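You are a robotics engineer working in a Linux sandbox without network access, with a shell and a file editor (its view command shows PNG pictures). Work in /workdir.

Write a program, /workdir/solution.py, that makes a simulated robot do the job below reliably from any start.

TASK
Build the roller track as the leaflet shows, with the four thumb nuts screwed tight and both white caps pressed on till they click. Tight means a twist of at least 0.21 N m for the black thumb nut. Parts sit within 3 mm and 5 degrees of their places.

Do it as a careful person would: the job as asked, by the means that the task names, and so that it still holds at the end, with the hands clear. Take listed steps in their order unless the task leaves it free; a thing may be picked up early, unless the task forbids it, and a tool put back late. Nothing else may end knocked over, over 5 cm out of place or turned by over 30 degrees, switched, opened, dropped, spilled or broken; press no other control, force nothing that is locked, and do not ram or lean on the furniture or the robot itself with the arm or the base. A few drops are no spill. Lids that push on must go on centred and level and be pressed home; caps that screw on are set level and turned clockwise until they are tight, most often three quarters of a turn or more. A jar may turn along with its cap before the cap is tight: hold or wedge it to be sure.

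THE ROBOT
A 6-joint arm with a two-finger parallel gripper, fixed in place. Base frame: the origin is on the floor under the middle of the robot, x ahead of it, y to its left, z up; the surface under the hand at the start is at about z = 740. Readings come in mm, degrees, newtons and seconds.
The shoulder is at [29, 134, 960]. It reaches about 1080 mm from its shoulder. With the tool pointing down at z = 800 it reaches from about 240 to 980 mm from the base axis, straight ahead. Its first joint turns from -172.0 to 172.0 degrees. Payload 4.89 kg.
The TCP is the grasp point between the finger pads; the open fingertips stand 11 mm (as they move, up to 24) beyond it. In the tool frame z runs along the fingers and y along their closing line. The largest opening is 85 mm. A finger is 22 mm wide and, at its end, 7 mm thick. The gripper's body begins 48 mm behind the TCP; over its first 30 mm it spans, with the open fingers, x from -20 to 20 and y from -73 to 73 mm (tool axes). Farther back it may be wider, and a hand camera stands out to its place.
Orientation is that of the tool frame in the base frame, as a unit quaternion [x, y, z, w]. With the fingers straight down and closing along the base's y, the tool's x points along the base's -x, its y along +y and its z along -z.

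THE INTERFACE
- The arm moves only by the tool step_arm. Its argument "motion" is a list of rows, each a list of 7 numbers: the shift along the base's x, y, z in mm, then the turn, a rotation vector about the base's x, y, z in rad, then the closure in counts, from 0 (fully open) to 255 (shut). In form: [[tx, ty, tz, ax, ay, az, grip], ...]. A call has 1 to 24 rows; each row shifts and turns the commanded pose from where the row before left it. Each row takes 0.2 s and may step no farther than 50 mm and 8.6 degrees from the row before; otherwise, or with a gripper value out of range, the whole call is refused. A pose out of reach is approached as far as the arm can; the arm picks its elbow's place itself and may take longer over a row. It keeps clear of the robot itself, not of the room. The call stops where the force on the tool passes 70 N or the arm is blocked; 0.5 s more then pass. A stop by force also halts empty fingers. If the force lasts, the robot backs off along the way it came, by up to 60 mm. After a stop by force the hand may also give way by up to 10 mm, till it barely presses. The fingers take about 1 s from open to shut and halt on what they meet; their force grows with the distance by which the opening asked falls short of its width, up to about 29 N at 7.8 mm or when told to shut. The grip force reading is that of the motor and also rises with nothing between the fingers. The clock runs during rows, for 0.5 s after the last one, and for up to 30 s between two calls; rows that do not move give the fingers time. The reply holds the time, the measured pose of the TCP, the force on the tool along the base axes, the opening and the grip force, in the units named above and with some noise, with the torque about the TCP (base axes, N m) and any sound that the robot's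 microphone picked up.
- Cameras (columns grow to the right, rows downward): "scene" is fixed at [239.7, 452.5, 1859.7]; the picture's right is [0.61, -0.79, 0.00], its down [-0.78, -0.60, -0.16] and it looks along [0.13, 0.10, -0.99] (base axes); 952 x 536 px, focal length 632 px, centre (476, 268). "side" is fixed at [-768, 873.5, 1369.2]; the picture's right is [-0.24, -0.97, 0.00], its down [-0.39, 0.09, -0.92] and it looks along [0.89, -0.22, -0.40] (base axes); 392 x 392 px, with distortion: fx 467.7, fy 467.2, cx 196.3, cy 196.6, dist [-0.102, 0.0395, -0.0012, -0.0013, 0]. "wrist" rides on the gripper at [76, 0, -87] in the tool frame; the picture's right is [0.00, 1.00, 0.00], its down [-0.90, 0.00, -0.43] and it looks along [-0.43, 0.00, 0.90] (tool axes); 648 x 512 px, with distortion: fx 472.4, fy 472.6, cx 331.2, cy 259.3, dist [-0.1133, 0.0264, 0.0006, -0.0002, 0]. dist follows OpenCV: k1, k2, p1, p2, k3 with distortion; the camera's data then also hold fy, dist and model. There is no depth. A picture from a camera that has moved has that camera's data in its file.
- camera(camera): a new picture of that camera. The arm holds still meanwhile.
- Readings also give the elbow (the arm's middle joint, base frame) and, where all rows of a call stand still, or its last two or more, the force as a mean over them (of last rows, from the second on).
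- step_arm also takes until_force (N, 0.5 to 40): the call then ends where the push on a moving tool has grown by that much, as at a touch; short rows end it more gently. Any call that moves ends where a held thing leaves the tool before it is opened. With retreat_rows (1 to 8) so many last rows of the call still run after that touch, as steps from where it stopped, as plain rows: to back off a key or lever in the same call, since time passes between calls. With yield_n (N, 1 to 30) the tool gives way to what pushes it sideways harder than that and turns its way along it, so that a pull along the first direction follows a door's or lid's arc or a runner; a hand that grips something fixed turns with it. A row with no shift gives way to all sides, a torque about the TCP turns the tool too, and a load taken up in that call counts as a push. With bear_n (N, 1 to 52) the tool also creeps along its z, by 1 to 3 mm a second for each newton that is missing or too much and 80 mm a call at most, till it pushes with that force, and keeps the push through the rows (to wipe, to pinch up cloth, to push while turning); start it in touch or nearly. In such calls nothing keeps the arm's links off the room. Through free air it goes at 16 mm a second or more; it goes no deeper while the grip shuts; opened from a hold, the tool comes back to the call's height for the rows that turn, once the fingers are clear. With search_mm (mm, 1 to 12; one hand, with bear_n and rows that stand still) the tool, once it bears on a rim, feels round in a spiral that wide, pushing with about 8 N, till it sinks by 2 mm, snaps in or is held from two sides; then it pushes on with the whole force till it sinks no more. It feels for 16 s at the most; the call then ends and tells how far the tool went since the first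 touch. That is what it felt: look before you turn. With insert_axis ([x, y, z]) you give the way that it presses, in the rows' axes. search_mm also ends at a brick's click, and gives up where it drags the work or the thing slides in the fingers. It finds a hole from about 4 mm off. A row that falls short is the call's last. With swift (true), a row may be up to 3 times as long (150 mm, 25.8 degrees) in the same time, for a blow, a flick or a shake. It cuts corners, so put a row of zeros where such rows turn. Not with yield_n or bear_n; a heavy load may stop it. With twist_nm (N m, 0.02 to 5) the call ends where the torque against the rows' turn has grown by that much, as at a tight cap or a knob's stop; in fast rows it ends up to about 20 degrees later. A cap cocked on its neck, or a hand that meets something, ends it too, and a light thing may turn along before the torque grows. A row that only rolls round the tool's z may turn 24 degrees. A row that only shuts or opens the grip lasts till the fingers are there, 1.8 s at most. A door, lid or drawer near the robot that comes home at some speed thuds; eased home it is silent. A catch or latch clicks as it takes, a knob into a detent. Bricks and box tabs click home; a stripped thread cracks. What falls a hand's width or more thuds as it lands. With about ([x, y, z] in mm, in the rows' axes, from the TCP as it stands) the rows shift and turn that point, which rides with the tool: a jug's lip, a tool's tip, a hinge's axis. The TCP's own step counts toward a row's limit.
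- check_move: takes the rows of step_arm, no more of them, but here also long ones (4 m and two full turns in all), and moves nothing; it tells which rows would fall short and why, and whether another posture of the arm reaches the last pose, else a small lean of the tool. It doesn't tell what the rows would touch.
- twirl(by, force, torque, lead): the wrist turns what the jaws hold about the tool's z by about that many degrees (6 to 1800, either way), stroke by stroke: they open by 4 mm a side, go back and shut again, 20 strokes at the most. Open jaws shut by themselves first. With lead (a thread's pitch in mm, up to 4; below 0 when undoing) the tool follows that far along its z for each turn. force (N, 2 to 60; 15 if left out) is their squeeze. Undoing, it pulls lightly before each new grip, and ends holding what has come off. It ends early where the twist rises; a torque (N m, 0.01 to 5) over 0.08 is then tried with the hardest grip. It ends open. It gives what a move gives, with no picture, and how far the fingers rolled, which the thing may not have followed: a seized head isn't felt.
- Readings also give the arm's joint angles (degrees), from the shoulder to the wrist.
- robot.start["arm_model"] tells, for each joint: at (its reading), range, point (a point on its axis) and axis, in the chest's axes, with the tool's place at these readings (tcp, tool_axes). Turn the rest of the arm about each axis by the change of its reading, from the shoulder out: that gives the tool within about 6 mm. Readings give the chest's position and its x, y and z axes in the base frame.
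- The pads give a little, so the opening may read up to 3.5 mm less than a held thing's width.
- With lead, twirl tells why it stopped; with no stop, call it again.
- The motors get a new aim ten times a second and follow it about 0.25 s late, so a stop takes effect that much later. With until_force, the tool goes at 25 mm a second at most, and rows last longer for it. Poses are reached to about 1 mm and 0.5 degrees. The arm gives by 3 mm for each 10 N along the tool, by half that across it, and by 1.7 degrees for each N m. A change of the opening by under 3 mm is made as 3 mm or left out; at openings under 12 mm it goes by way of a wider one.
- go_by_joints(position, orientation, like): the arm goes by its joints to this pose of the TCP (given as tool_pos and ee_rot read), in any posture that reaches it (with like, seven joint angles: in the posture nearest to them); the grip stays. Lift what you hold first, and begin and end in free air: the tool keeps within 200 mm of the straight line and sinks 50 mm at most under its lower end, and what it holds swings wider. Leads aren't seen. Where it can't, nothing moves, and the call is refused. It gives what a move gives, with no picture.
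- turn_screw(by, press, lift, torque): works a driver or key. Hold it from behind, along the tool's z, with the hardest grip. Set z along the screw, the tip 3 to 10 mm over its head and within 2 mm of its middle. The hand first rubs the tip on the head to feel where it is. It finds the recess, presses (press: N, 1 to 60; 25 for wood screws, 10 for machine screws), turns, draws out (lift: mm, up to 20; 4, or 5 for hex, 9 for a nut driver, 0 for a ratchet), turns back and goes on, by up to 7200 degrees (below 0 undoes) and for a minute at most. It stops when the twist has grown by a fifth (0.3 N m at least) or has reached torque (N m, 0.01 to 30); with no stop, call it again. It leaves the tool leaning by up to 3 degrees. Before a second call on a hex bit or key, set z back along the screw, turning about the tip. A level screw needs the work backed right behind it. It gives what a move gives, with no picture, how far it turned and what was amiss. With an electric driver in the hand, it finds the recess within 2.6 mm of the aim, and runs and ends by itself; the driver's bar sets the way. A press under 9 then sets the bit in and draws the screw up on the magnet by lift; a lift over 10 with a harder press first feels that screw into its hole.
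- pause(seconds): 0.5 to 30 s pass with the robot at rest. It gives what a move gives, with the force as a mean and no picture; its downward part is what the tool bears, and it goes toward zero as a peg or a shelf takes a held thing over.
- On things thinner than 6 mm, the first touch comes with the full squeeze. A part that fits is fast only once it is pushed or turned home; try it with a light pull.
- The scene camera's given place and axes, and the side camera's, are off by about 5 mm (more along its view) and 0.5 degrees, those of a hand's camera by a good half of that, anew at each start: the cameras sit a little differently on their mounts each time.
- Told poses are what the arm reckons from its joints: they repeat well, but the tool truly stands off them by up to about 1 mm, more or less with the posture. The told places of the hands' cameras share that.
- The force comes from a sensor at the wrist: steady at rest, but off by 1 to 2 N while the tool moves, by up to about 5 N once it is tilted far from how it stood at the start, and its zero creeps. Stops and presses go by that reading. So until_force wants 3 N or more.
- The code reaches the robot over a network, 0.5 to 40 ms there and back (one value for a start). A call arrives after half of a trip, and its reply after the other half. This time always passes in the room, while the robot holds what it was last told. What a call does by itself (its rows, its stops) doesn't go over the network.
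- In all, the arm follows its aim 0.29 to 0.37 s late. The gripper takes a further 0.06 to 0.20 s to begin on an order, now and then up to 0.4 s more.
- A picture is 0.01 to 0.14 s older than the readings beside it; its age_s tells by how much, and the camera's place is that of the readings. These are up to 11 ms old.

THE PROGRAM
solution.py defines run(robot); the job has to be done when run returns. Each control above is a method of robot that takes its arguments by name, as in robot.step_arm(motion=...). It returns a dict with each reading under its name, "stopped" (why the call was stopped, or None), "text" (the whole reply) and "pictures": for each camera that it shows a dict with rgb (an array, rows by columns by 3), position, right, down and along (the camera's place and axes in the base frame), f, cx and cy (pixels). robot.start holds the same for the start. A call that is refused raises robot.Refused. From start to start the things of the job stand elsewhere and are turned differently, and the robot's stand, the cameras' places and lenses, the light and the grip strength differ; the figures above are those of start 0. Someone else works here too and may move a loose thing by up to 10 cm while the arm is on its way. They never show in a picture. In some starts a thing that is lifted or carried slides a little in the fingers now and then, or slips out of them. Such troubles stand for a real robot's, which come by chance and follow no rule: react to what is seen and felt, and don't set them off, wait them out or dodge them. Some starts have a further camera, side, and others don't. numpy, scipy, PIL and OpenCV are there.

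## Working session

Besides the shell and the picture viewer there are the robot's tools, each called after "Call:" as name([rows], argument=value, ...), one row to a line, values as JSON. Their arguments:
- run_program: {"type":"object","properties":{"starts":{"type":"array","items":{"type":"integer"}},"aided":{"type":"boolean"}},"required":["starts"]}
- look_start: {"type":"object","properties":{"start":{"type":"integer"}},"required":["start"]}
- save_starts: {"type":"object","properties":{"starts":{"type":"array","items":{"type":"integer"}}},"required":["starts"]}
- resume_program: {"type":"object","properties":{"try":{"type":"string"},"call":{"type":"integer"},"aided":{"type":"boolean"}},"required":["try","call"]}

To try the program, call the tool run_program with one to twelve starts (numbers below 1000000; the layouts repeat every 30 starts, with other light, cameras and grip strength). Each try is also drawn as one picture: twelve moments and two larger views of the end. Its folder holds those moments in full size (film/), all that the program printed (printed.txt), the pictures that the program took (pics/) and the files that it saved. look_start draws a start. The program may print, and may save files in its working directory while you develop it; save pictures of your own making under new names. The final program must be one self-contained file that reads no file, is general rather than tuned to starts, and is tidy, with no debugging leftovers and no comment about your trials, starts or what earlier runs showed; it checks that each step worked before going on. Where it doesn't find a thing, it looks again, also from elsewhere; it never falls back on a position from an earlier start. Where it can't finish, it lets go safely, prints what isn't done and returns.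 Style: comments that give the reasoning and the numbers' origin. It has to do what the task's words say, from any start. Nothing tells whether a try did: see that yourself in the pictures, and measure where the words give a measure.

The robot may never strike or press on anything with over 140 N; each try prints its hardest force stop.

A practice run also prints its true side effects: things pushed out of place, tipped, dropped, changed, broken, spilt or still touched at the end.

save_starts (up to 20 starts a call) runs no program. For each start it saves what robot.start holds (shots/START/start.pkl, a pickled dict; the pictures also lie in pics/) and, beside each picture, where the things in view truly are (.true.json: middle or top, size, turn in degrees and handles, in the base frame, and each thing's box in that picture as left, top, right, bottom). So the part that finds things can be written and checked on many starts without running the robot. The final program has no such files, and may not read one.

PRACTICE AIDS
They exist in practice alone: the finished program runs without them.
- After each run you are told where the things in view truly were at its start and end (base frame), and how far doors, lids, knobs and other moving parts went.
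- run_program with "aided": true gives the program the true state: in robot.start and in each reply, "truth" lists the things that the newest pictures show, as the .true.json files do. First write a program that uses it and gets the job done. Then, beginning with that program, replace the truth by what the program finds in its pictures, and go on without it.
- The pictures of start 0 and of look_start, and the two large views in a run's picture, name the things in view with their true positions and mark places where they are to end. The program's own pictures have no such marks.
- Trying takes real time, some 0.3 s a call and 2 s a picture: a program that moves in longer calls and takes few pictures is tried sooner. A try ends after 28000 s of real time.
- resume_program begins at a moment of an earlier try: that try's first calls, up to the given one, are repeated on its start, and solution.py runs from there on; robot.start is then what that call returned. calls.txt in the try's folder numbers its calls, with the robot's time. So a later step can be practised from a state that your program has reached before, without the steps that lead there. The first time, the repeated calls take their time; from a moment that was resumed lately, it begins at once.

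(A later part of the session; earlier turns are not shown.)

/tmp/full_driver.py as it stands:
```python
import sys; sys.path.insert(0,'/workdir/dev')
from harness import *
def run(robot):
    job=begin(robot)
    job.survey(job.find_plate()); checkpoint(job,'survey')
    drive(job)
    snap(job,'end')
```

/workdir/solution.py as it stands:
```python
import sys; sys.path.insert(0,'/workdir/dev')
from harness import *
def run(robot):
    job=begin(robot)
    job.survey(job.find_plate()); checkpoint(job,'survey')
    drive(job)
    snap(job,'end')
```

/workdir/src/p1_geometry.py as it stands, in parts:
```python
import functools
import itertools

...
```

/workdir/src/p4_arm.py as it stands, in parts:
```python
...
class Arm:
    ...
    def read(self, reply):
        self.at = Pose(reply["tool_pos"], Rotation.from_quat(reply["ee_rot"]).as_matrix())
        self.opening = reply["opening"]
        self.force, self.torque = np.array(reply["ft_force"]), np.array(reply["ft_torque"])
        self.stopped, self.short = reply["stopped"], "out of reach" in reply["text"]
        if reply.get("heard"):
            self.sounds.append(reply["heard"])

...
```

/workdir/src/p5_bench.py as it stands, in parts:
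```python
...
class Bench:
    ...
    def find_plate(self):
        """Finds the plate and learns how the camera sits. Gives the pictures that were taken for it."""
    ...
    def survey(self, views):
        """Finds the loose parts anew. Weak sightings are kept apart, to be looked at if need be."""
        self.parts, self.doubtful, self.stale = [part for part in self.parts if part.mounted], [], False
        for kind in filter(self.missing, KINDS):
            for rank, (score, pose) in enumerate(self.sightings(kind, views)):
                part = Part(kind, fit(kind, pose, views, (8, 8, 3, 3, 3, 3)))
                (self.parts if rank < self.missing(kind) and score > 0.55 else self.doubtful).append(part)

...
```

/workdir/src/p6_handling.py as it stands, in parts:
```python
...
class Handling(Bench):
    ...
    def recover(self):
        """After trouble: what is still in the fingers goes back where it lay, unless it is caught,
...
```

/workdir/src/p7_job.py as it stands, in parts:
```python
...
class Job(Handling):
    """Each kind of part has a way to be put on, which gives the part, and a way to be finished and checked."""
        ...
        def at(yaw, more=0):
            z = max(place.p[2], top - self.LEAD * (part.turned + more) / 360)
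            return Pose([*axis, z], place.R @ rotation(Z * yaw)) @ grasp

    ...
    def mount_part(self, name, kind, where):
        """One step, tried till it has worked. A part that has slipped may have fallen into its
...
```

Call:
run_program(starts=[30,31,36,37,9,46,57,54,55,40], aided=true)

```text
start 30: the program ran to its end; ended at 1847 s after 806 calls; force stops 0; side effects: none; picture: runs/023_start30/film.png
truly, at the start (base frame, mm): notched rail middle [306.0, 688.0, 764.0], turned -135.0 degrees; guide bar middle [191.0, 731.0, 760.0], turned -136.0 degrees; notched rail middle [267.0, 727.0, 764.0], turned 45.0 degrees; guide bar middle [207.0, 868.0, 760.0], turned -147.0 degrees; track roller middle [581.0, 220.0, 766.0], turned 45.0 degrees; track roller middle [619.0, 259.0, 766.0], turned 45.0 degrees; track roller middle [658.0, 298.0, 766.0], turned 45.0 degrees; track roller middle [697.0, 337.0, 766.0], turned 45.0 degrees; track roller middle [736.0, 375.0, 766.0], turned 45.0 degrees; track roller middle [775.0, 414.0, 766.0], turned 45.0 degrees; end stop middle [438.0, 448.0, 775.0], turned -147.0 degrees; black thumb nut middle [290.0, 441.0, 755.0], turned -51.0 degrees; black thumb nut middle [330.0, 515.0, 760.0], turned -28.0 degrees; black thumb nut middle [244.0, 521.0, 760.0], turned -172.0 degrees; black thumb nut middle [374.0, 436.0, 760.0], turned -45.0 degrees; pin cap middle [491.0, 286.0, 760.0], turned 89.0 degrees
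truly, at the end (base frame, mm): notched rail middle [561.0, 631.0, 778.0], turned -45.0 degrees; guide bar middle [561.0, 632.0, 798.0], turned 135.0 degrees; notched rail middle [441.0, 511.0, 778.0], turned 135.0 degrees; guide bar middle [440.0, 512.0, 798.0], turned 135.0 degrees; track roller middle [422.0, 651.0, 782.0], turned 135.0 degrees; track roller middle [454.0, 619.0, 782.0], turned 135.0 degrees; track roller middle [486.0, 587.0, 782.0], turned 135.0 degrees; track roller middle [517.0, 555.0, 782.0], turned 135.0 degrees; track roller middle [549.0, 524.0, 782.0], turned 135.0 degrees; track roller middle [581.0, 491.0, 782.0], turned 135.0 degrees; end stop middle [600.0, 473.0, 789.0], turned 135.0 degrees; black thumb nut middle [462.0, 730.0, 814.0], turned 23.0 degrees; black thumb nut middle [540.0, 412.0, 814.0], turned 44.0 degrees; black thumb nut middle [660.0, 532.0, 814.0], turned -77.0 degrees; black thumb nut middle [342.0, 610.0, 814.0], turned 92.0 degrees; pin cap middle [580.0, 452.0, 821.0], turned 107.0 degrees
thumb nut 2: the thumb nut is no longer where it was
all done

start 31: the program ran to its end; ended at 2249 s after 1049 calls; force stops 0; side effects: none; picture: runs/023_start31/film.png
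truly, at the start (base frame, mm): notched rail middle [448.0, 759.0, 764.0], turned -135.0 degrees; guide bar middle [373.0, 840.0, 760.0], turned 45.0 degrees; notched rail middle [443.0, 836.0, 764.0], turned -139.0 degrees; guide bar middle [254.0, 906.0, 756.0], turned -117.0 degrees; track roller middle [722.0, 291.0, 766.0], turned 45.0 degrees; track roller middle [761.0, 330.0, 766.0], turned 45.0 degrees; track roller middle [800.0, 368.0, 766.0], turned 45.0 degrees; track roller middle [839.0, 407.0, 766.0], turned 45.0 degrees; track roller middle [878.0, 446.0, 766.0], turned 45.0 degrees; track roller middle [916.0, 485.0, 766.0], turned 45.0 degrees; end stop middle [617.0, 462.0, 775.0], turned 45.0 degrees; black thumb nut middle [354.0, 599.0, 753.0], turned -76.0 degrees; black thumb nut middle [463.0, 623.0, 760.0], turned 96.0 degrees; black thumb nut middle [459.0, 528.0, 760.0], turned 13.0 degrees; black thumb nut middle [531.0, 487.0, 760.0], turned 120.0 degrees; pin cap middle [619.0, 389.0, 760.0], turned 32.0 degrees
truly, at the end (base frame, mm): notched rail middle [703.0, 702.0, 778.0], turned -45.0 degrees; guide bar middle [702.0, 702.0, 798.0], turned -45.0 degrees; notched rail middle [582.0, 581.0, 778.0], turned 135.0 degrees; guide bar middle [582.0, 582.0, 798.0], turned 135.0 degrees; track roller middle [564.0, 722.0, 782.0], turned 135.0 degrees; track roller middle [595.0, 690.0, 782.0], turned 135.0 degrees; track roller middle [627.0, 658.0, 782.0], turned 135.0 degrees; track roller middle [657.0, 625.0, 782.0], turned 135.0 degrees; track roller middle [690.0, 594.0, 782.0], turned 135.0 degrees; track roller middle [723.0, 563.0, 782.0], turned 135.0 degrees; end stop middle [741.0, 542.0, 789.0], turned 135.0 degrees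; black thumb nut middle [603.0, 801.0, 814.0], turned 10.0 degrees; black thumb nut middle [801.0, 603.0, 814.0], turned 117.0 degrees; black thumb nut middle [483.0, 681.0, 814.0], turned 128.0 degrees; black thumb nut middle [681.0, 483.0, 814.0], turned -117.0 degrees; pin cap middle [761.0, 563.0, 821.0], turned 34.0 degrees
far rail: the part has slipped out of the fingers
thumb nut 4: the thumb nut can't be brought to its place as it is held
thumb nut 4: the part has slipped out of the fingers
all done

start 36: the program ran to its end; ended at 2313 s after 1000 calls; force stops 0; side effects: none; picture: runs/023_start36/film.png
truly, at the start (base frame, mm): notched rail middle [412.0, 794.0, 764.0], turned -135.0 degrees; guide bar middle [332.0, 861.0, 760.0], turned -140.0 degrees; notched rail middle [373.0, 833.0, 764.0], turned 45.0 degrees; guide bar middle [278.0, 983.0, 748.0], turned 45.0 degrees; track roller middle [687.0, 326.0, 766.0], turned 45.0 degrees; track roller middle [726.0, 365.0, 766.0], turned 45.0 degrees; track roller middle [764.0, 404.0, 766.0], turned 45.0 degrees; track roller middle [803.0, 443.0, 766.0], turned 45.0 degrees; track roller middle [842.0, 482.0, 766.0], turned 45.0 degrees; track roller middle [881.0, 520.0, 766.0], turned 45.0 degrees; end stop middle [582.0, 497.0, 775.0], turned 45.0 degrees; black thumb nut middle [433.0, 585.0, 760.0], turned -114.0 degrees; black thumb nut middle [487.0, 483.0, 760.0], turned -151.0 degrees; black thumb nut middle [556.0, 451.0, 760.0], turned -37.0 degrees; black thumb nut middle [349.0, 653.0, 760.0], turned 166.0 degrees; pin cap middle [433.0, 663.0, 760.0], turned 158.0 degrees
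truly, at the end (base frame, mm): notched rail middle [668.0, 737.0, 778.0], turned -45.0 degrees; guide bar middle [668.0, 736.0, 798.0], turned -45.0 degrees; notched rail middle [546.0, 617.0, 778.0], turned 135.0 degrees; guide bar middle [547.0, 616.0, 798.0], turned -45.0 degrees; track roller middle [528.0, 757.0, 782.0], turned 135.0 degrees; track roller middle [561.0, 725.0, 782.0], turned 135.0 degrees; track roller middle [591.0, 692.0, 782.0], turned 134.0 degrees; track roller middle [623.0, 661.0, 782.0], turned 135.0 degrees; track roller middle [654.0, 628.0, 782.0], turned 135.0 degrees; track roller middle [688.0, 598.0, 782.0], turned 135.0 degrees; end stop middle [707.0, 578.0, 789.0], turned 135.0 degrees; black thumb nut middle [766.0, 638.0, 814.0], turned -86.0 degrees; black thumb nut middle [448.0, 716.0, 814.0], turned -1.0 degrees; black thumb nut middle [646.0, 518.0, 814.0], turned 91.0 degrees; black thumb nut middle [568.0, 836.0, 814.0], turned -167.0 degrees; pin cap middle [686.0, 558.0, 821.0], turned 144.0 degrees
far guide bar: the guide bar is no longer where it was
near guide bar: there is no guide bar that can be taken
near guide bar: there is no guide bar that can be taken
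all done

start 37: the program ran to its end; ended at 3817 s after 1721 calls; force stops 0; side effects: none; picture: runs/023_start37/film.png
truly, at the start (base frame, mm): notched rail middle [377.0, 759.0, 764.0], turned -135.0 degrees; guide bar middle [303.0, 840.0, 760.0], turned 45.0 degrees; notched rail middle [338.0, 798.0, 764.0], turned 45.0 degrees; guide bar middle [315.0, 900.0, 760.0], turned 46.0 degrees; track roller middle [651.0, 291.0, 766.0], turned 45.0 degrees; track roller middle [690.0, 330.0, 766.0], turned 45.0 degrees; track roller middle [729.0, 368.0, 766.0], turned 45.0 degrees; track roller middle [768.0, 407.0, 766.0], turned 45.0 degrees; track roller middle [807.0, 446.0, 766.0], turned 45.0 degrees; track roller middle [846.0, 485.0, 766.0], turned 45.0 degrees; end stop middle [547.0, 462.0, 775.0], turned 45.0 degrees; black thumb nut middle [358.0, 610.0, 760.0], turned 97.0 degrees; black thumb nut middle [389.0, 540.0, 760.0], turned -115.0 degrees; black thumb nut middle [309.0, 574.0, 754.0], turned 116.0 degrees; black thumb nut middle [448.0, 570.0, 760.0], turned 148.0 degrees; pin cap middle [436.0, 511.0, 760.0], turned -38.0 degrees
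truly, at the end (base frame, mm): notched rail middle [634.0, 704.0, 778.0], turned -45.0 degrees; guide bar middle [633.0, 704.0, 798.0], turned -45.0 degrees; notched rail middle [513.0, 584.0, 778.0], turned 135.0 degrees; guide bar middle [513.0, 585.0, 798.0], turned -45.0 degrees; track roller middle [494.0, 724.0, 782.0], turned 135.0 degrees; track roller middle [526.0, 692.0, 782.0], turned 135.0 degrees; track roller middle [558.0, 661.0, 782.0], turned 135.0 degrees; track roller middle [589.0, 627.0, 782.0], turned 135.0 degrees; track roller middle [621.0, 596.0, 782.0], turned 135.0 degrees; track roller middle [654.0, 565.0, 782.0], turned 135.0 degrees; end stop middle [672.0, 544.0, 789.0], turned 135.0 degrees; black thumb nut middle [612.0, 485.0, 814.0], turned -151.0 degrees; black thumb nut middle [414.0, 684.0, 814.0], turned 20.0 degrees; black thumb nut middle [535.0, 803.0, 814.0], turned 157.0 degrees; black thumb nut middle [732.0, 605.0, 814.0], turned -100.0 degrees; pin cap middle [692.0, 564.0, 821.0], turned -53.0 degrees
near cap: there is no cap that can be taken
near cap: the cap is no longer where it was
near cap: the part has slipped out of the fingers
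near cap: the cap is no longer where it was
near cap: the part has slipped out of the fingers
near cap: there is no cap that can be taken
near cap: there is no cap that can be taken
near cap: there is no cap that can be taken
FAILED Trouble('the near cap could not be fitted')

start 9: the program ran to its end; ended at 2291 s after 1047 calls; force stops 0; side effects: none; picture: runs/023_start9/film.png
truly, at the start (base frame, mm): notched rail middle [483.0, 723.0, 764.0], turned -135.0 degrees; guide bar middle [342.0, 874.0, 760.0], turned -135.0 degrees; notched rail middle [444.0, 762.0, 764.0], turned 45.0 degrees; guide bar middle [442.0, 852.0, 760.0], turned 39.0 degrees; track roller middle [757.0, 255.0, 766.0], turned 45.0 degrees; track roller middle [796.0, 294.0, 766.0], turned 45.0 degrees; track roller middle [835.0, 333.0, 766.0], turned 45.0 degrees; track roller middle [874.0, 372.0, 766.0], turned 45.0 degrees; track roller middle [913.0, 411.0, 766.0], turned 45.0 degrees; track roller middle [952.0, 450.0, 766.0], turned 45.0 degrees; end stop middle [653.0, 426.0, 775.0], turned 45.0 degrees; black thumb nut middle [482.0, 587.0, 760.0], turned 87.0 degrees; black thumb nut middle [494.0, 453.0, 755.0], turned 137.0 degrees; black thumb nut middle [518.0, 434.0, 753.0], turned 138.0 degrees; black thumb nut middle [565.0, 513.0, 760.0], turned -1.0 degrees; pin cap middle [586.0, 436.0, 760.0], turned 50.0 degrees
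truly, at the end (base frame, mm): notched rail middle [738.0, 667.0, 778.0], turned -45.0 degrees; guide bar middle [737.0, 667.0, 798.0], turned 135.0 degrees; notched rail middle [617.0, 546.0, 778.0], turned 135.0 degrees; guide bar middle [617.0, 545.0, 798.0], turned -45.0 degrees; track roller middle [599.0, 686.0, 782.0], turned 135.0 degrees; track roller middle [629.0, 654.0, 782.0], turned 135.0 degrees; track roller middle [662.0, 623.0, 782.0], turned 135.0 degrees; track roller middle [693.0, 591.0, 782.0], turned 135.0 degrees; track roller middle [724.0, 559.0, 782.0], turned 135.0 degrees; track roller middle [757.0, 528.0, 782.0], turned 135.0 degrees; end stop middle [775.0, 507.0, 789.0], turned 135.0 degrees; black thumb nut middle [716.0, 448.0, 814.0], turned -163.0 degrees; black thumb nut middle [836.0, 568.0, 814.0], turned 143.0 degrees; black thumb nut middle [638.0, 766.0, 814.0], turned 165.0 degrees; black thumb nut middle [518.0, 646.0, 814.0], turned 147.0 degrees; pin cap middle [756.0, 488.0, 821.0], turned 47.0 degrees
far rail: the part has slipped out of the fingers
all done

start 46: the program ran to its end; ended at 2206 s after 969 calls; force stops 0; side effects: none; picture: runs/023_start46/film.png
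truly, at the start (base frame, mm): notched rail middle [271.0, 723.0, 764.0], turned -135.0 degrees; guide bar middle [73.0, 871.0, 749.0], turned -129.0 degrees; notched rail middle [232.0, 762.0, 764.0], turned 45.0 degrees; guide bar middle [145.0, 786.0, 760.0], turned -117.0 degrees; track roller middle [545.0, 255.0, 766.0], turned 45.0 degrees; track roller middle [584.0, 294.0, 766.0], turned 45.0 degrees; track roller middle [623.0, 333.0, 766.0], turned 45.0 degrees; track roller middle [662.0, 372.0, 766.0], turned 45.0 degrees; track roller middle [701.0, 411.0, 766.0], turned 45.0 degrees; track roller middle [740.0, 450.0, 766.0], turned 45.0 degrees; end stop middle [441.0, 426.0, 775.0], turned 45.0 degrees; black thumb nut middle [276.0, 583.0, 760.0], turned -136.0 degrees; black thumb nut middle [255.0, 524.0, 760.0], turned 80.0 degrees; black thumb nut middle [373.0, 486.0, 760.0], turned -124.0 degrees; black thumb nut middle [203.0, 555.0, 760.0], turned 109.0 degrees; pin cap middle [518.0, 402.0, 760.0], turned -126.0 degrees
truly, at the end (base frame, mm): notched rail middle [526.0, 667.0, 778.0], turned -45.0 degrees; guide bar middle [405.0, 545.0, 798.0], turned -45.0 degrees; notched rail middle [405.0, 545.0, 778.0], turned 135.0 degrees; guide bar middle [525.0, 666.0, 798.0], turned -45.0 degrees; track roller middle [385.0, 685.0, 782.0], turned 135.0 degrees; track roller middle [417.0, 653.0, 782.0], turned 135.0 degrees; track roller middle [449.0, 621.0, 782.0], turned 135.0 degrees; track roller middle [482.0, 591.0, 782.0], turned 135.0 degrees; track roller middle [513.0, 558.0, 782.0], turned 135.0 degrees; track roller middle [546.0, 527.0, 782.0], turned 135.0 degrees; end stop middle [565.0, 508.0, 789.0], turned 135.0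 degrees; black thumb nut middle [624.0, 568.0, 814.0], turned -26.0 degrees; black thumb nut middle [306.0, 645.0, 814.0], turned -155.0 degrees; black thumb nut middle [504.0, 447.0, 814.0], turned -5.0 degrees; black thumb nut middle [426.0, 766.0, 814.0], turned 177.0 degrees; pin cap middle [544.0, 488.0, 821.0], turned 173.0 degrees
roller 2: the part has slipped out of the fingers
near guide bar: the part has slipped out of the fingers
thumb nut 2: the part has slipped out of the fingers
thumb nut 4: the part has slipped out of the fingers
all done

start 57: the program ran to its end; ended at 1968 s after 842 calls; force stops 0; side effects: none; picture: runs/023_start57/film.png
truly, at the start (base frame, mm): notched rail middle [252.0, 631.0, 764.0], turned 45.0 degrees; guide bar middle [197.0, 734.0, 760.0], turned 45.0 degrees; notched rail middle [232.0, 692.0, 764.0], turned 45.0 degrees; guide bar middle [158.0, 773.0, 760.0], turned 45.0 degrees; track roller middle [545.0, 185.0, 766.0], turned 45.0 degrees; track roller middle [584.0, 223.0, 766.0], turned 45.0 degrees; track roller middle [623.0, 262.0, 766.0], turned 45.0 degrees; track roller middle [662.0, 301.0, 766.0], turned 45.0 degrees; track roller middle [701.0, 340.0, 766.0], turned 45.0 degrees; track roller middle [740.0, 379.0, 766.0], turned 45.0 degrees; end stop middle [436.0, 363.0, 775.0], turned 42.0 degrees; black thumb nut middle [313.0, 351.0, 750.0], turned 53.0 degrees; black thumb nut middle [211.0, 503.0, 760.0], turned 92.0 degrees; black thumb nut middle [285.0, 418.0, 760.0], turned -52.0 degrees; black thumb nut middle [358.0, 429.0, 760.0], turned 20.0 degrees; pin cap middle [470.0, 275.0, 760.0], turned 58.0 degrees
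truly, at the end (base frame, mm): notched rail middle [527.0, 596.0, 778.0], turned -45.0 degrees; guide bar middle [526.0, 595.0, 798.0], turned -45.0 degrees; notched rail middle [404.0, 476.0, 778.0], turned 135.0 degrees; guide bar middle [405.0, 476.0, 798.0], turned -45.0 degrees; track roller middle [387.0, 617.0, 782.0], turned 134.0 degrees; track roller middle [417.0, 583.0, 782.0], turned 135.0 degrees; track roller middle [450.0, 552.0, 782.0], turned 134.0 degrees; track roller middle [482.0, 521.0, 782.0], turned 135.0 degrees; track roller middle [514.0, 489.0, 782.0], turned 135.0 degrees; track roller middle [545.0, 457.0, 782.0], turned 134.0 degrees; end stop middle [565.0, 438.0, 789.0], turned 136.0 degrees; black thumb nut middle [427.0, 695.0, 814.0], turned -172.0 degrees; black thumb nut middle [625.0, 497.0, 814.0], turned -175.0 degrees; black thumb nut middle [307.0, 575.0, 814.0], turned 89.0 degrees; black thumb nut middle [505.0, 377.0, 814.0], turned 136.0 degrees; pin cap middle [584.0, 457.0, 821.0], turned 75.0 degrees
near rail: the rail is no longer where it was
all done

start 54: the program ran to its end; ended at 1982 s after 846 calls; force stops 0; side effects: none; picture: runs/023_start54/film.png
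truly, at the start (base frame, mm): notched rail middle [412.0, 723.0, 764.0], turned -135.0 degrees; guide bar middle [400.0, 852.0, 760.0], turned 43.0 degrees; notched rail middle [373.0, 762.0, 764.0], turned 45.0 degrees; guide bar middle [305.0, 942.0, 757.0], turned -118.0 degrees; track roller middle [687.0, 255.0, 766.0], turned 45.0 degrees; track roller middle [726.0, 294.0, 766.0], turned 45.0 degrees; track roller middle [764.0, 333.0, 766.0], turned 45.0 degrees; track roller middle [803.0, 372.0, 766.0], turned 45.0 degrees; track roller middle [842.0, 411.0, 766.0], turned 45.0 degrees; track roller middle [881.0, 450.0, 766.0], turned 45.0 degrees; end stop middle [582.0, 426.0, 775.0], turned 45.0 degrees; black thumb nut middle [508.0, 508.0, 760.0], turned -43.0 degrees; black thumb nut middle [374.0, 568.0, 760.0], turned -159.0 degrees; black thumb nut middle [457.0, 425.0, 753.0], turned 127.0 degrees; black thumb nut middle [515.0, 438.0, 760.0], turned -45.0 degrees; pin cap middle [607.0, 339.0, 760.0], turned -154.0 degrees
truly, at the end (base frame, mm): notched rail middle [663.0, 667.0, 778.0], turned -44.0 degrees; guide bar middle [662.0, 665.0, 798.0], turned -44.0 degrees; notched rail middle [545.0, 543.0, 778.0], turned 136.0 degrees; guide bar middle [546.0, 542.0, 798.0], turned 136.0 degrees; track roller middle [524.0, 684.0, 782.0], turned 136.0 degrees; track roller middle [556.0, 652.0, 782.0], turned 136.0 degrees; track roller middle [588.0, 620.0, 782.0], turned 136.0 degrees; track roller middle [621.0, 589.0, 782.0], turned 136.0 degrees; track roller middle [651.0, 557.0, 782.0], turned 136.0 degrees; track roller middle [686.0, 527.0, 782.0], turned 136.0 degrees; end stop middle [705.0, 506.0, 789.0], turned 136.0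 degrees; black thumb nut middle [764.0, 569.0, 814.0], turned 85.0 degrees; black thumb nut middle [647.0, 446.0, 814.0], turned -47.0 degrees; black thumb nut middle [562.0, 762.0, 814.0], turned -174.0 degrees; black thumb nut middle [444.0, 640.0, 814.0], turned 101.0 degrees; pin cap middle [686.0, 487.0, 821.0], turned -139.0 degrees
thumb nut 3: the thumb nut can't be brought to its place as it is held
all done

start 55: the program ran to its end; ended at 2117 s after 899 calls; force stops 0; side effects: none; picture: runs/023_start55/film.png
truly, at the start (base frame, mm): notched rail middle [377.0, 759.0, 764.0], turned -135.0 degrees; guide bar middle [303.0, 840.0, 760.0], turned 45.0 degrees; notched rail middle [338.0, 798.0, 764.0], turned 45.0 degrees; guide bar middle [271.0, 968.0, 757.0], turned 35.0 degrees; track roller middle [651.0, 291.0, 766.0], turned 45.0 degrees; track roller middle [690.0, 330.0, 766.0], turned 45.0 degrees; track roller middle [729.0, 368.0, 766.0], turned 45.0 degrees; track roller middle [768.0, 407.0, 766.0], turned 45.0 degrees; track roller middle [807.0, 446.0, 766.0], turned 45.0 degrees; track roller middle [846.0, 485.0, 766.0], turned 45.0 degrees; end stop middle [547.0, 462.0, 775.0], turned 45.0 degrees; black thumb nut middle [420.0, 460.0, 750.0], turned 94.0 degrees; black thumb nut middle [375.0, 557.0, 760.0], turned -69.0 degrees; black thumb nut middle [461.0, 420.0, 751.0], turned 9.0 degrees; black thumb nut middle [286.0, 597.0, 754.0], turned 161.0 degrees; pin cap middle [629.0, 445.0, 760.0], turned 75.0 degrees
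truly, at the end (base frame, mm): notched rail middle [633.0, 702.0, 778.0], turned -45.0 degrees; guide bar middle [632.0, 703.0, 798.0], turned -45.0 degrees; notched rail middle [511.0, 581.0, 778.0], turned 135.0 degrees; guide bar middle [510.0, 582.0, 798.0], turned -45.0 degrees; track roller middle [492.0, 720.0, 782.0], turned 135.0 degrees; track roller middle [525.0, 690.0, 782.0], turned 135.0 degrees; track roller middle [556.0, 658.0, 782.0], turned 135.0 degrees; track roller middle [589.0, 626.0, 782.0], turned 135.0 degrees; track roller middle [619.0, 593.0, 782.0], turned 135.0 degrees; track roller middle [652.0, 562.0, 782.0], turned 135.0 degrees; end stop middle [670.0, 543.0, 789.0], turned 135.0 degrees; black thumb nut middle [731.0, 603.0, 814.0], turned -146.0 degrees; black thumb nut middle [412.0, 681.0, 814.0], turned 69.0 degrees; black thumb nut middle [610.0, 483.0, 814.0], turned 148.0 degrees; black thumb nut middle [533.0, 801.0, 814.0], turned -125.0 degrees; pin cap middle [651.0, 523.0, 821.0], turned 141.0 degrees
all done

start 40: the program ran to its end; ended at 1939 s after 839 calls; force stops 0; side effects: none; picture: runs/023_start40/film.png
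truly, at the start (base frame, mm): notched rail middle [235.0, 688.0, 764.0], turned -135.0 degrees; guide bar middle [161.0, 769.0, 760.0], turned 45.0 degrees; notched rail middle [197.0, 727.0, 764.0], turned 45.0 degrees; guide bar middle [122.0, 808.0, 760.0], turned 45.0 degrees; track roller middle [510.0, 220.0, 766.0], turned 45.0 degrees; track roller middle [549.0, 259.0, 766.0], turned 45.0 degrees; track roller middle [588.0, 298.0, 766.0], turned 45.0 degrees; track roller middle [627.0, 337.0, 766.0], turned 45.0 degrees; track roller middle [665.0, 375.0, 766.0], turned 45.0 degrees; track roller middle [704.0, 414.0, 766.0], turned 45.0 degrees; end stop middle [286.0, 455.0, 775.0], turned 46.0 degrees; black thumb nut middle [225.0, 578.0, 760.0], turned -45.0 degrees; black thumb nut middle [159.0, 504.0, 755.0], turned 134.0 degrees; black thumb nut middle [253.0, 542.0, 760.0], turned 41.0 degrees; black thumb nut middle [256.0, 412.0, 750.0], turned 149.0 degrees; pin cap middle [381.0, 330.0, 760.0], turned 30.0 degrees
truly, at the end (base frame, mm): notched rail middle [491.0, 632.0, 778.0], turned -45.0 degrees; guide bar middle [491.0, 630.0, 798.0], turned 135.0 degrees; notched rail middle [370.0, 510.0, 778.0], turned 135.0 degrees; guide bar middle [370.0, 510.0, 798.0], turned 135.0 degrees; track roller middle [352.0, 651.0, 782.0], turned 135.0 degrees; track roller middle [382.0, 618.0, 782.0], turned 135.0 degrees; track roller middle [415.0, 588.0, 782.0], turned 135.0 degrees; track roller middle [446.0, 555.0, 782.0], turned 136.0 degrees; track roller middle [479.0, 524.0, 782.0], turned 135.0 degrees; track roller middle [511.0, 492.0, 782.0], turned 135.0 degrees; end stop middle [530.0, 472.0, 789.0], turned -46.0 degrees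; black thumb nut middle [470.0, 412.0, 814.0], turned 56.0 degrees; black thumb nut middle [391.0, 730.0, 814.0], turned 45.0 degrees; black thumb nut middle [271.0, 610.0, 814.0], turned -135.0 degrees; black thumb nut middle [590.0, 533.0, 814.0], turned -112.0 degrees; pin cap middle [549.0, 492.0, 821.0], turned 28.0 degrees
far rail: the rail is no longer where it was
all done
```

```bash
cd /workdir; ls runs/023_start46/ runs/023_start46/film; for s in 30 31 36 37 9 46 57 54 55 40; do echo "== $s grip $(./L $s 2>/dev/null | grep -m1 -o 'op 1[78].[0-9]/[0-9]*')" $(./L $s 2>/dev/null | grep "< tighten" | grep -o "float64(0.[0-9][0-9]" | cut -c9-) / $(./L $s 2>/dev/null | grep "< press" | awk '{printf "%.1f ",$4}') / $(./L $s 2>/dev/null | grep -o "heard: [a-z, ]*" | cut -c8- | tr '\n' ' '); done
```

```text
runs/023_start46/:
calls.txt
cp_0.pk
cp_1.pk
cp_10.pk
cp_11.pk
cp_12.pk
cp_13.pk
cp_14.pk
cp_15.pk
cp_16.pk
cp_2.pk
cp_3.pk
cp_4.pk
cp_5.pk
cp_6.pk
cp_7.pk
cp_8.pk
cp_9.pk
cp_survey.pk
end.png
film
film.png
fits
log.txt
pics
printed.txt
solution.py

runs/023_start46/film:
00_0s.png
01_79s.png
02_140s.png
03_250s.png
04_353s.png
05_552s.png
06_767s.png
07_1113s.png
08_1309s.png
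09_1618s.png
10_1895s.png
11_2206s.png
== 30 grip op 17.9/27 0.31 0.41 0.39 0.34 / 0.2 -0.1 / snap snap
== 31 grip op 17.9/26 0.36 0.39 0.05 0.32 0.29 / 0.0 -0.1 / snap snap
== 36 grip op 18.0/34 0.35 0.33 0.46 0.27 / -0.0 0.1 / snap snap
== 37 grip op 17.9/28 0.36 0.33 0.35 0.32 / -0.1 / snap
== 9 grip op 17.9/20 0.34 0.33 0.20 0.23 0.27 0.22 0.23 0.32 / 0.1 -0.0 / snap snap
== 46 grip op 17.9/20 0.28 0.27 0.28 0.27 / -0.3 -0.5 / snap snap
== 57 grip op 18.0/36 0.34 0.49 0.32 0.33 / -0.1 -0.2 / snap snap
== 54 grip op 17.9/40 0.33 0.35 0.39 0.32 / -0.2 0.1 / snap snap
== 55 grip op 17.9/23 0.31 0.33 0.30 0.34 / -0.3 -0.4 / snap snap
== 40 grip op 18.0/36 0.35 0.37 0.33 0.33 / -0.0 -0.2 / snap snap
```

View /workdir/runs/023_start46/film.png

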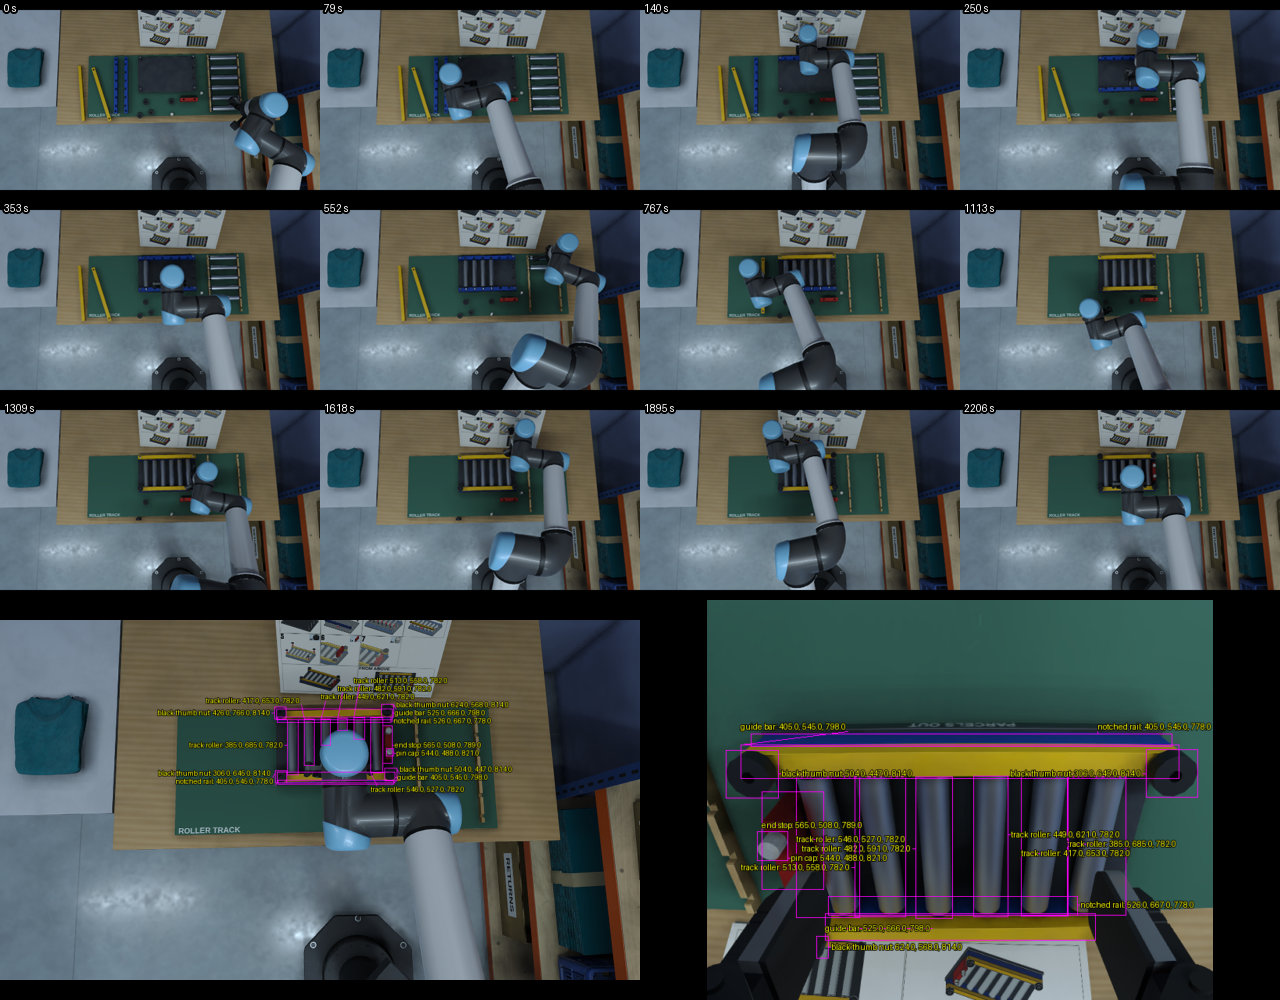

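```bash
cd /workdir; python - <<'EOF'
s=open('src/p1_geometry.py').read()
head='''"""Builds the roller track: rails, rollers, guide bars, thumb nuts, end stop and caps, in the leaflet's order.

The scene camera only shows where the mat lies. All else is measured with the wrist camera, by fitting
the edges of simple models of the parts to pictures from several sides. Parts are set in by feel, and
each step is checked, by sight or by force, before the next. After any trouble the table is looked at
anew and the step is tried again.
"""
'''
open('src/p1_geometry.py','w').write(head+s)
s=open('src/p7_job.py').read()
s+='''

def run(robot):
    job = Job(robot)
    steps = job.steps()
    try:
        job.survey(job.find_plate())
        while steps:
            job.mount_part(*steps[0])
            steps.pop(0)
        print("The roller track is built.")
    except Trouble as trouble:
        print(f"Stopped, as {trouble}. Not done: {', '.join(name for name, _, _ in steps)}.")
        if job.plate is not None:
            with contextlib.suppress(Trouble):
                job.recover()
'''
open('src/p7_job.py','w').write(s)
s=open('src/p1_geometry.py').read().replace('import functools\n','import contextlib\nimport functools\n'); open('src/p1_geometry.py','w').write(s)
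EOF
cat > build <<'EOF'
#!/bin/bash
# ./build final|dev : writes solution.py
cd /workdir
if [ "$1" = final ]; then cat src/p*.py > solution.py; else cp dev/driver.py solution.py; fi
python -m py_compile solution.py && awk 'length>120{print FILENAME": "FNR": too long"}' src/p*.py; wc -l solution.py
EOF
chmod +x build; cp /tmp/full_driver.py dev/driver.py; ./build final
cat > F <<'EOF'
#!/bin/bash
# filtered log: F START FROM_PATTERN [LINES]
/workdir/L $1 2>/dev/null | awk -v p="$2" '$0~p{f=1} f' | grep -v "^   #.* [0-9]*  at.*op 85" | grep -v "^     [M] " | sed 's/; the commanded pose is now the measured one//; s/until_force/uf/; s/, .foot_top_z.*//' | cut -c1-${W:-190} | head -${3:-60}
EOF
chmod +x F; ./F 37 "STEP 16" 75 | grep -v TRUE
```

```text
src/p6_handling.py: 81: too long
src/p6_handling.py: 216: too long
src/p6_handling.py: 243: too long
1569 solution.py
##### STEP 16 near cap
> inspect cap
< inspect [5.2s] False [370.33 -30.35  -6.38] [-0.16 -0.49  0.15]
> inspect cap
< inspect [5.4s] False [369.96  24.83  -7.14] [0.1  0.28 0.22]
> inspect cap
< inspect [11.3s] False [ 381.07 -259.56   -5.5 ] [0. 0. 0.]
> survey 
< survey [1.1s] 
       cap [124.03 102.84  66.13] [-0.11  0.29  0.06]
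     ? cap [-408.72 -213.51   -5.16] [ 1.45  0.86 -0.11]
     ? cap [-168.71   88.38   65.15] [-0.11  0.47 -0.01]
     ? cap [-342.78 -214.37   -5.53] [ 1.99 -1.86  0.1 ]
> inspect cap
  fit[inspect] cap 0.66 [109.14 -60.63  20.6 ] [  1.04 126.47 127.02] 
< inspect [12.5s] True [109.14 -60.63  20.6 ] [-69.84 -68.62 -70.14]
> restage cap
> plan cap  30 2.2
< plan [1.1s] None
> plan cap  30 -3.8
< plan [1.3s] None
> plan cap  30 2.2
< plan [6.5s] None
> plan cap  30 -3.8
< plan [6.0s] None
> survey 
< survey [1.1s] 
       cap [-159.63   98.95   65.59] [-0.41  0.63  0.02]
     ? cap [-408.59 -213.28   -5.04] [ 0.39 -0.07  0.03]
     ? cap [-264.26 -214.18   -3.3 ] [ 0.95  1.34 -0.05]
     ? cap [-341.64 -213.4    -4.55] [-2.23  0.75  0.2 ]
> inspect cap
  fit[inspect] cap 0.45 [-154.16   85.7    98.18] [50.86 80.96 57.91] 
< inspect [7.7s] False [-154.16   85.7    98.18] [-124.77   -5.75 -124.39]
> inspect cap
  fit[inspect] cap 0.54 [-409.78 -213.28  -18.3 ] [74.44 75.32 65.9 ] 
< inspect [7.9s] False [-409.78 -213.28  -18.3 ] [-135.1    -0.7  -118.35]
> inspect cap
  fit[inspect] cap 0.58 [-273.72 -212.79  -18.46] [115.43 126.95  36.03] 
< inspect [8.0s] True [-273.72 -212.79  -18.46] [-160.53  -52.9   -34.37]
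> restage cap
> plan cap  30 2.2
< plan [0.8s] None
> plan cap  30 -3.8
< plan [0.8s] None
> plan cap  30 2.2
< plan [9.1s] None
> plan cap  30 -3.8
< plan [14.5s] None
> survey 
< survey [1.2s] 
       cap [126.83  93.1   63.56] [-0.07 -0.02 -0.05]
     ? cap [159.16 109.83  65.18] [ 0.02  0.25 -0.15]
     ? cap [-90.75 107.3   49.26] [-0.24  0.05  0.06]
     ? cap [-411.42 -214.52   -7.54] [-0.22  0.46  0.  ]
> inspect cap
  fit[inspect] cap 0.67 [109.67 -57.73  18.33] [ 43.71 -10.57 -39.9 ] 
< inspect [13.3s] True [109.67 -57.73  18.33] [ 21.24 -40.46  52.56]
> restage cap
> plan cap  30 2.2
< plan [38.3s] None
> plan cap  30 -3.8
< plan [35.3s] None
> plan cap  30 2.2
< plan [6.7s] None
> plan cap  30 -3.8
< plan [8.0s] None
!!! near cap: there is no cap that can be taken
> recover
   #894 t2081/2192 1 {'uf': 8} at [ 92.1  37.2 137.8] F [-1.1  0.3 -1. ] T [-0.01 -0.15 -0.02] op 85.1/0 
```

```bash
cd /workdir && ls && wc -l src/* && cat build && ls tries 2>/dev/null | tail -20
```

```text
F
L
__pycache__
build
dev
pics
runs
shots
solution.py
src
start0
  123 src/p1_geometry.py
  147 src/p2_kit.py
  219 src/p3_vision.py
  138 src/p4_arm.py
  366 src/p5_bench.py
  291 src/p6_handling.py
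  285 src/p7_job.py
 1569 total
#!/bin/bash
# ./build final|dev : writes solution.py
cd /workdir
if [ "$1" = final ]; then cat src/p*.py > solution.py; else cp dev/driver.py solution.py; fi
python -m py_compile solution.py && awk 'length>120{print FILENAME": "FNR": too long"}' src/p*.py; wc -l solution.py
```

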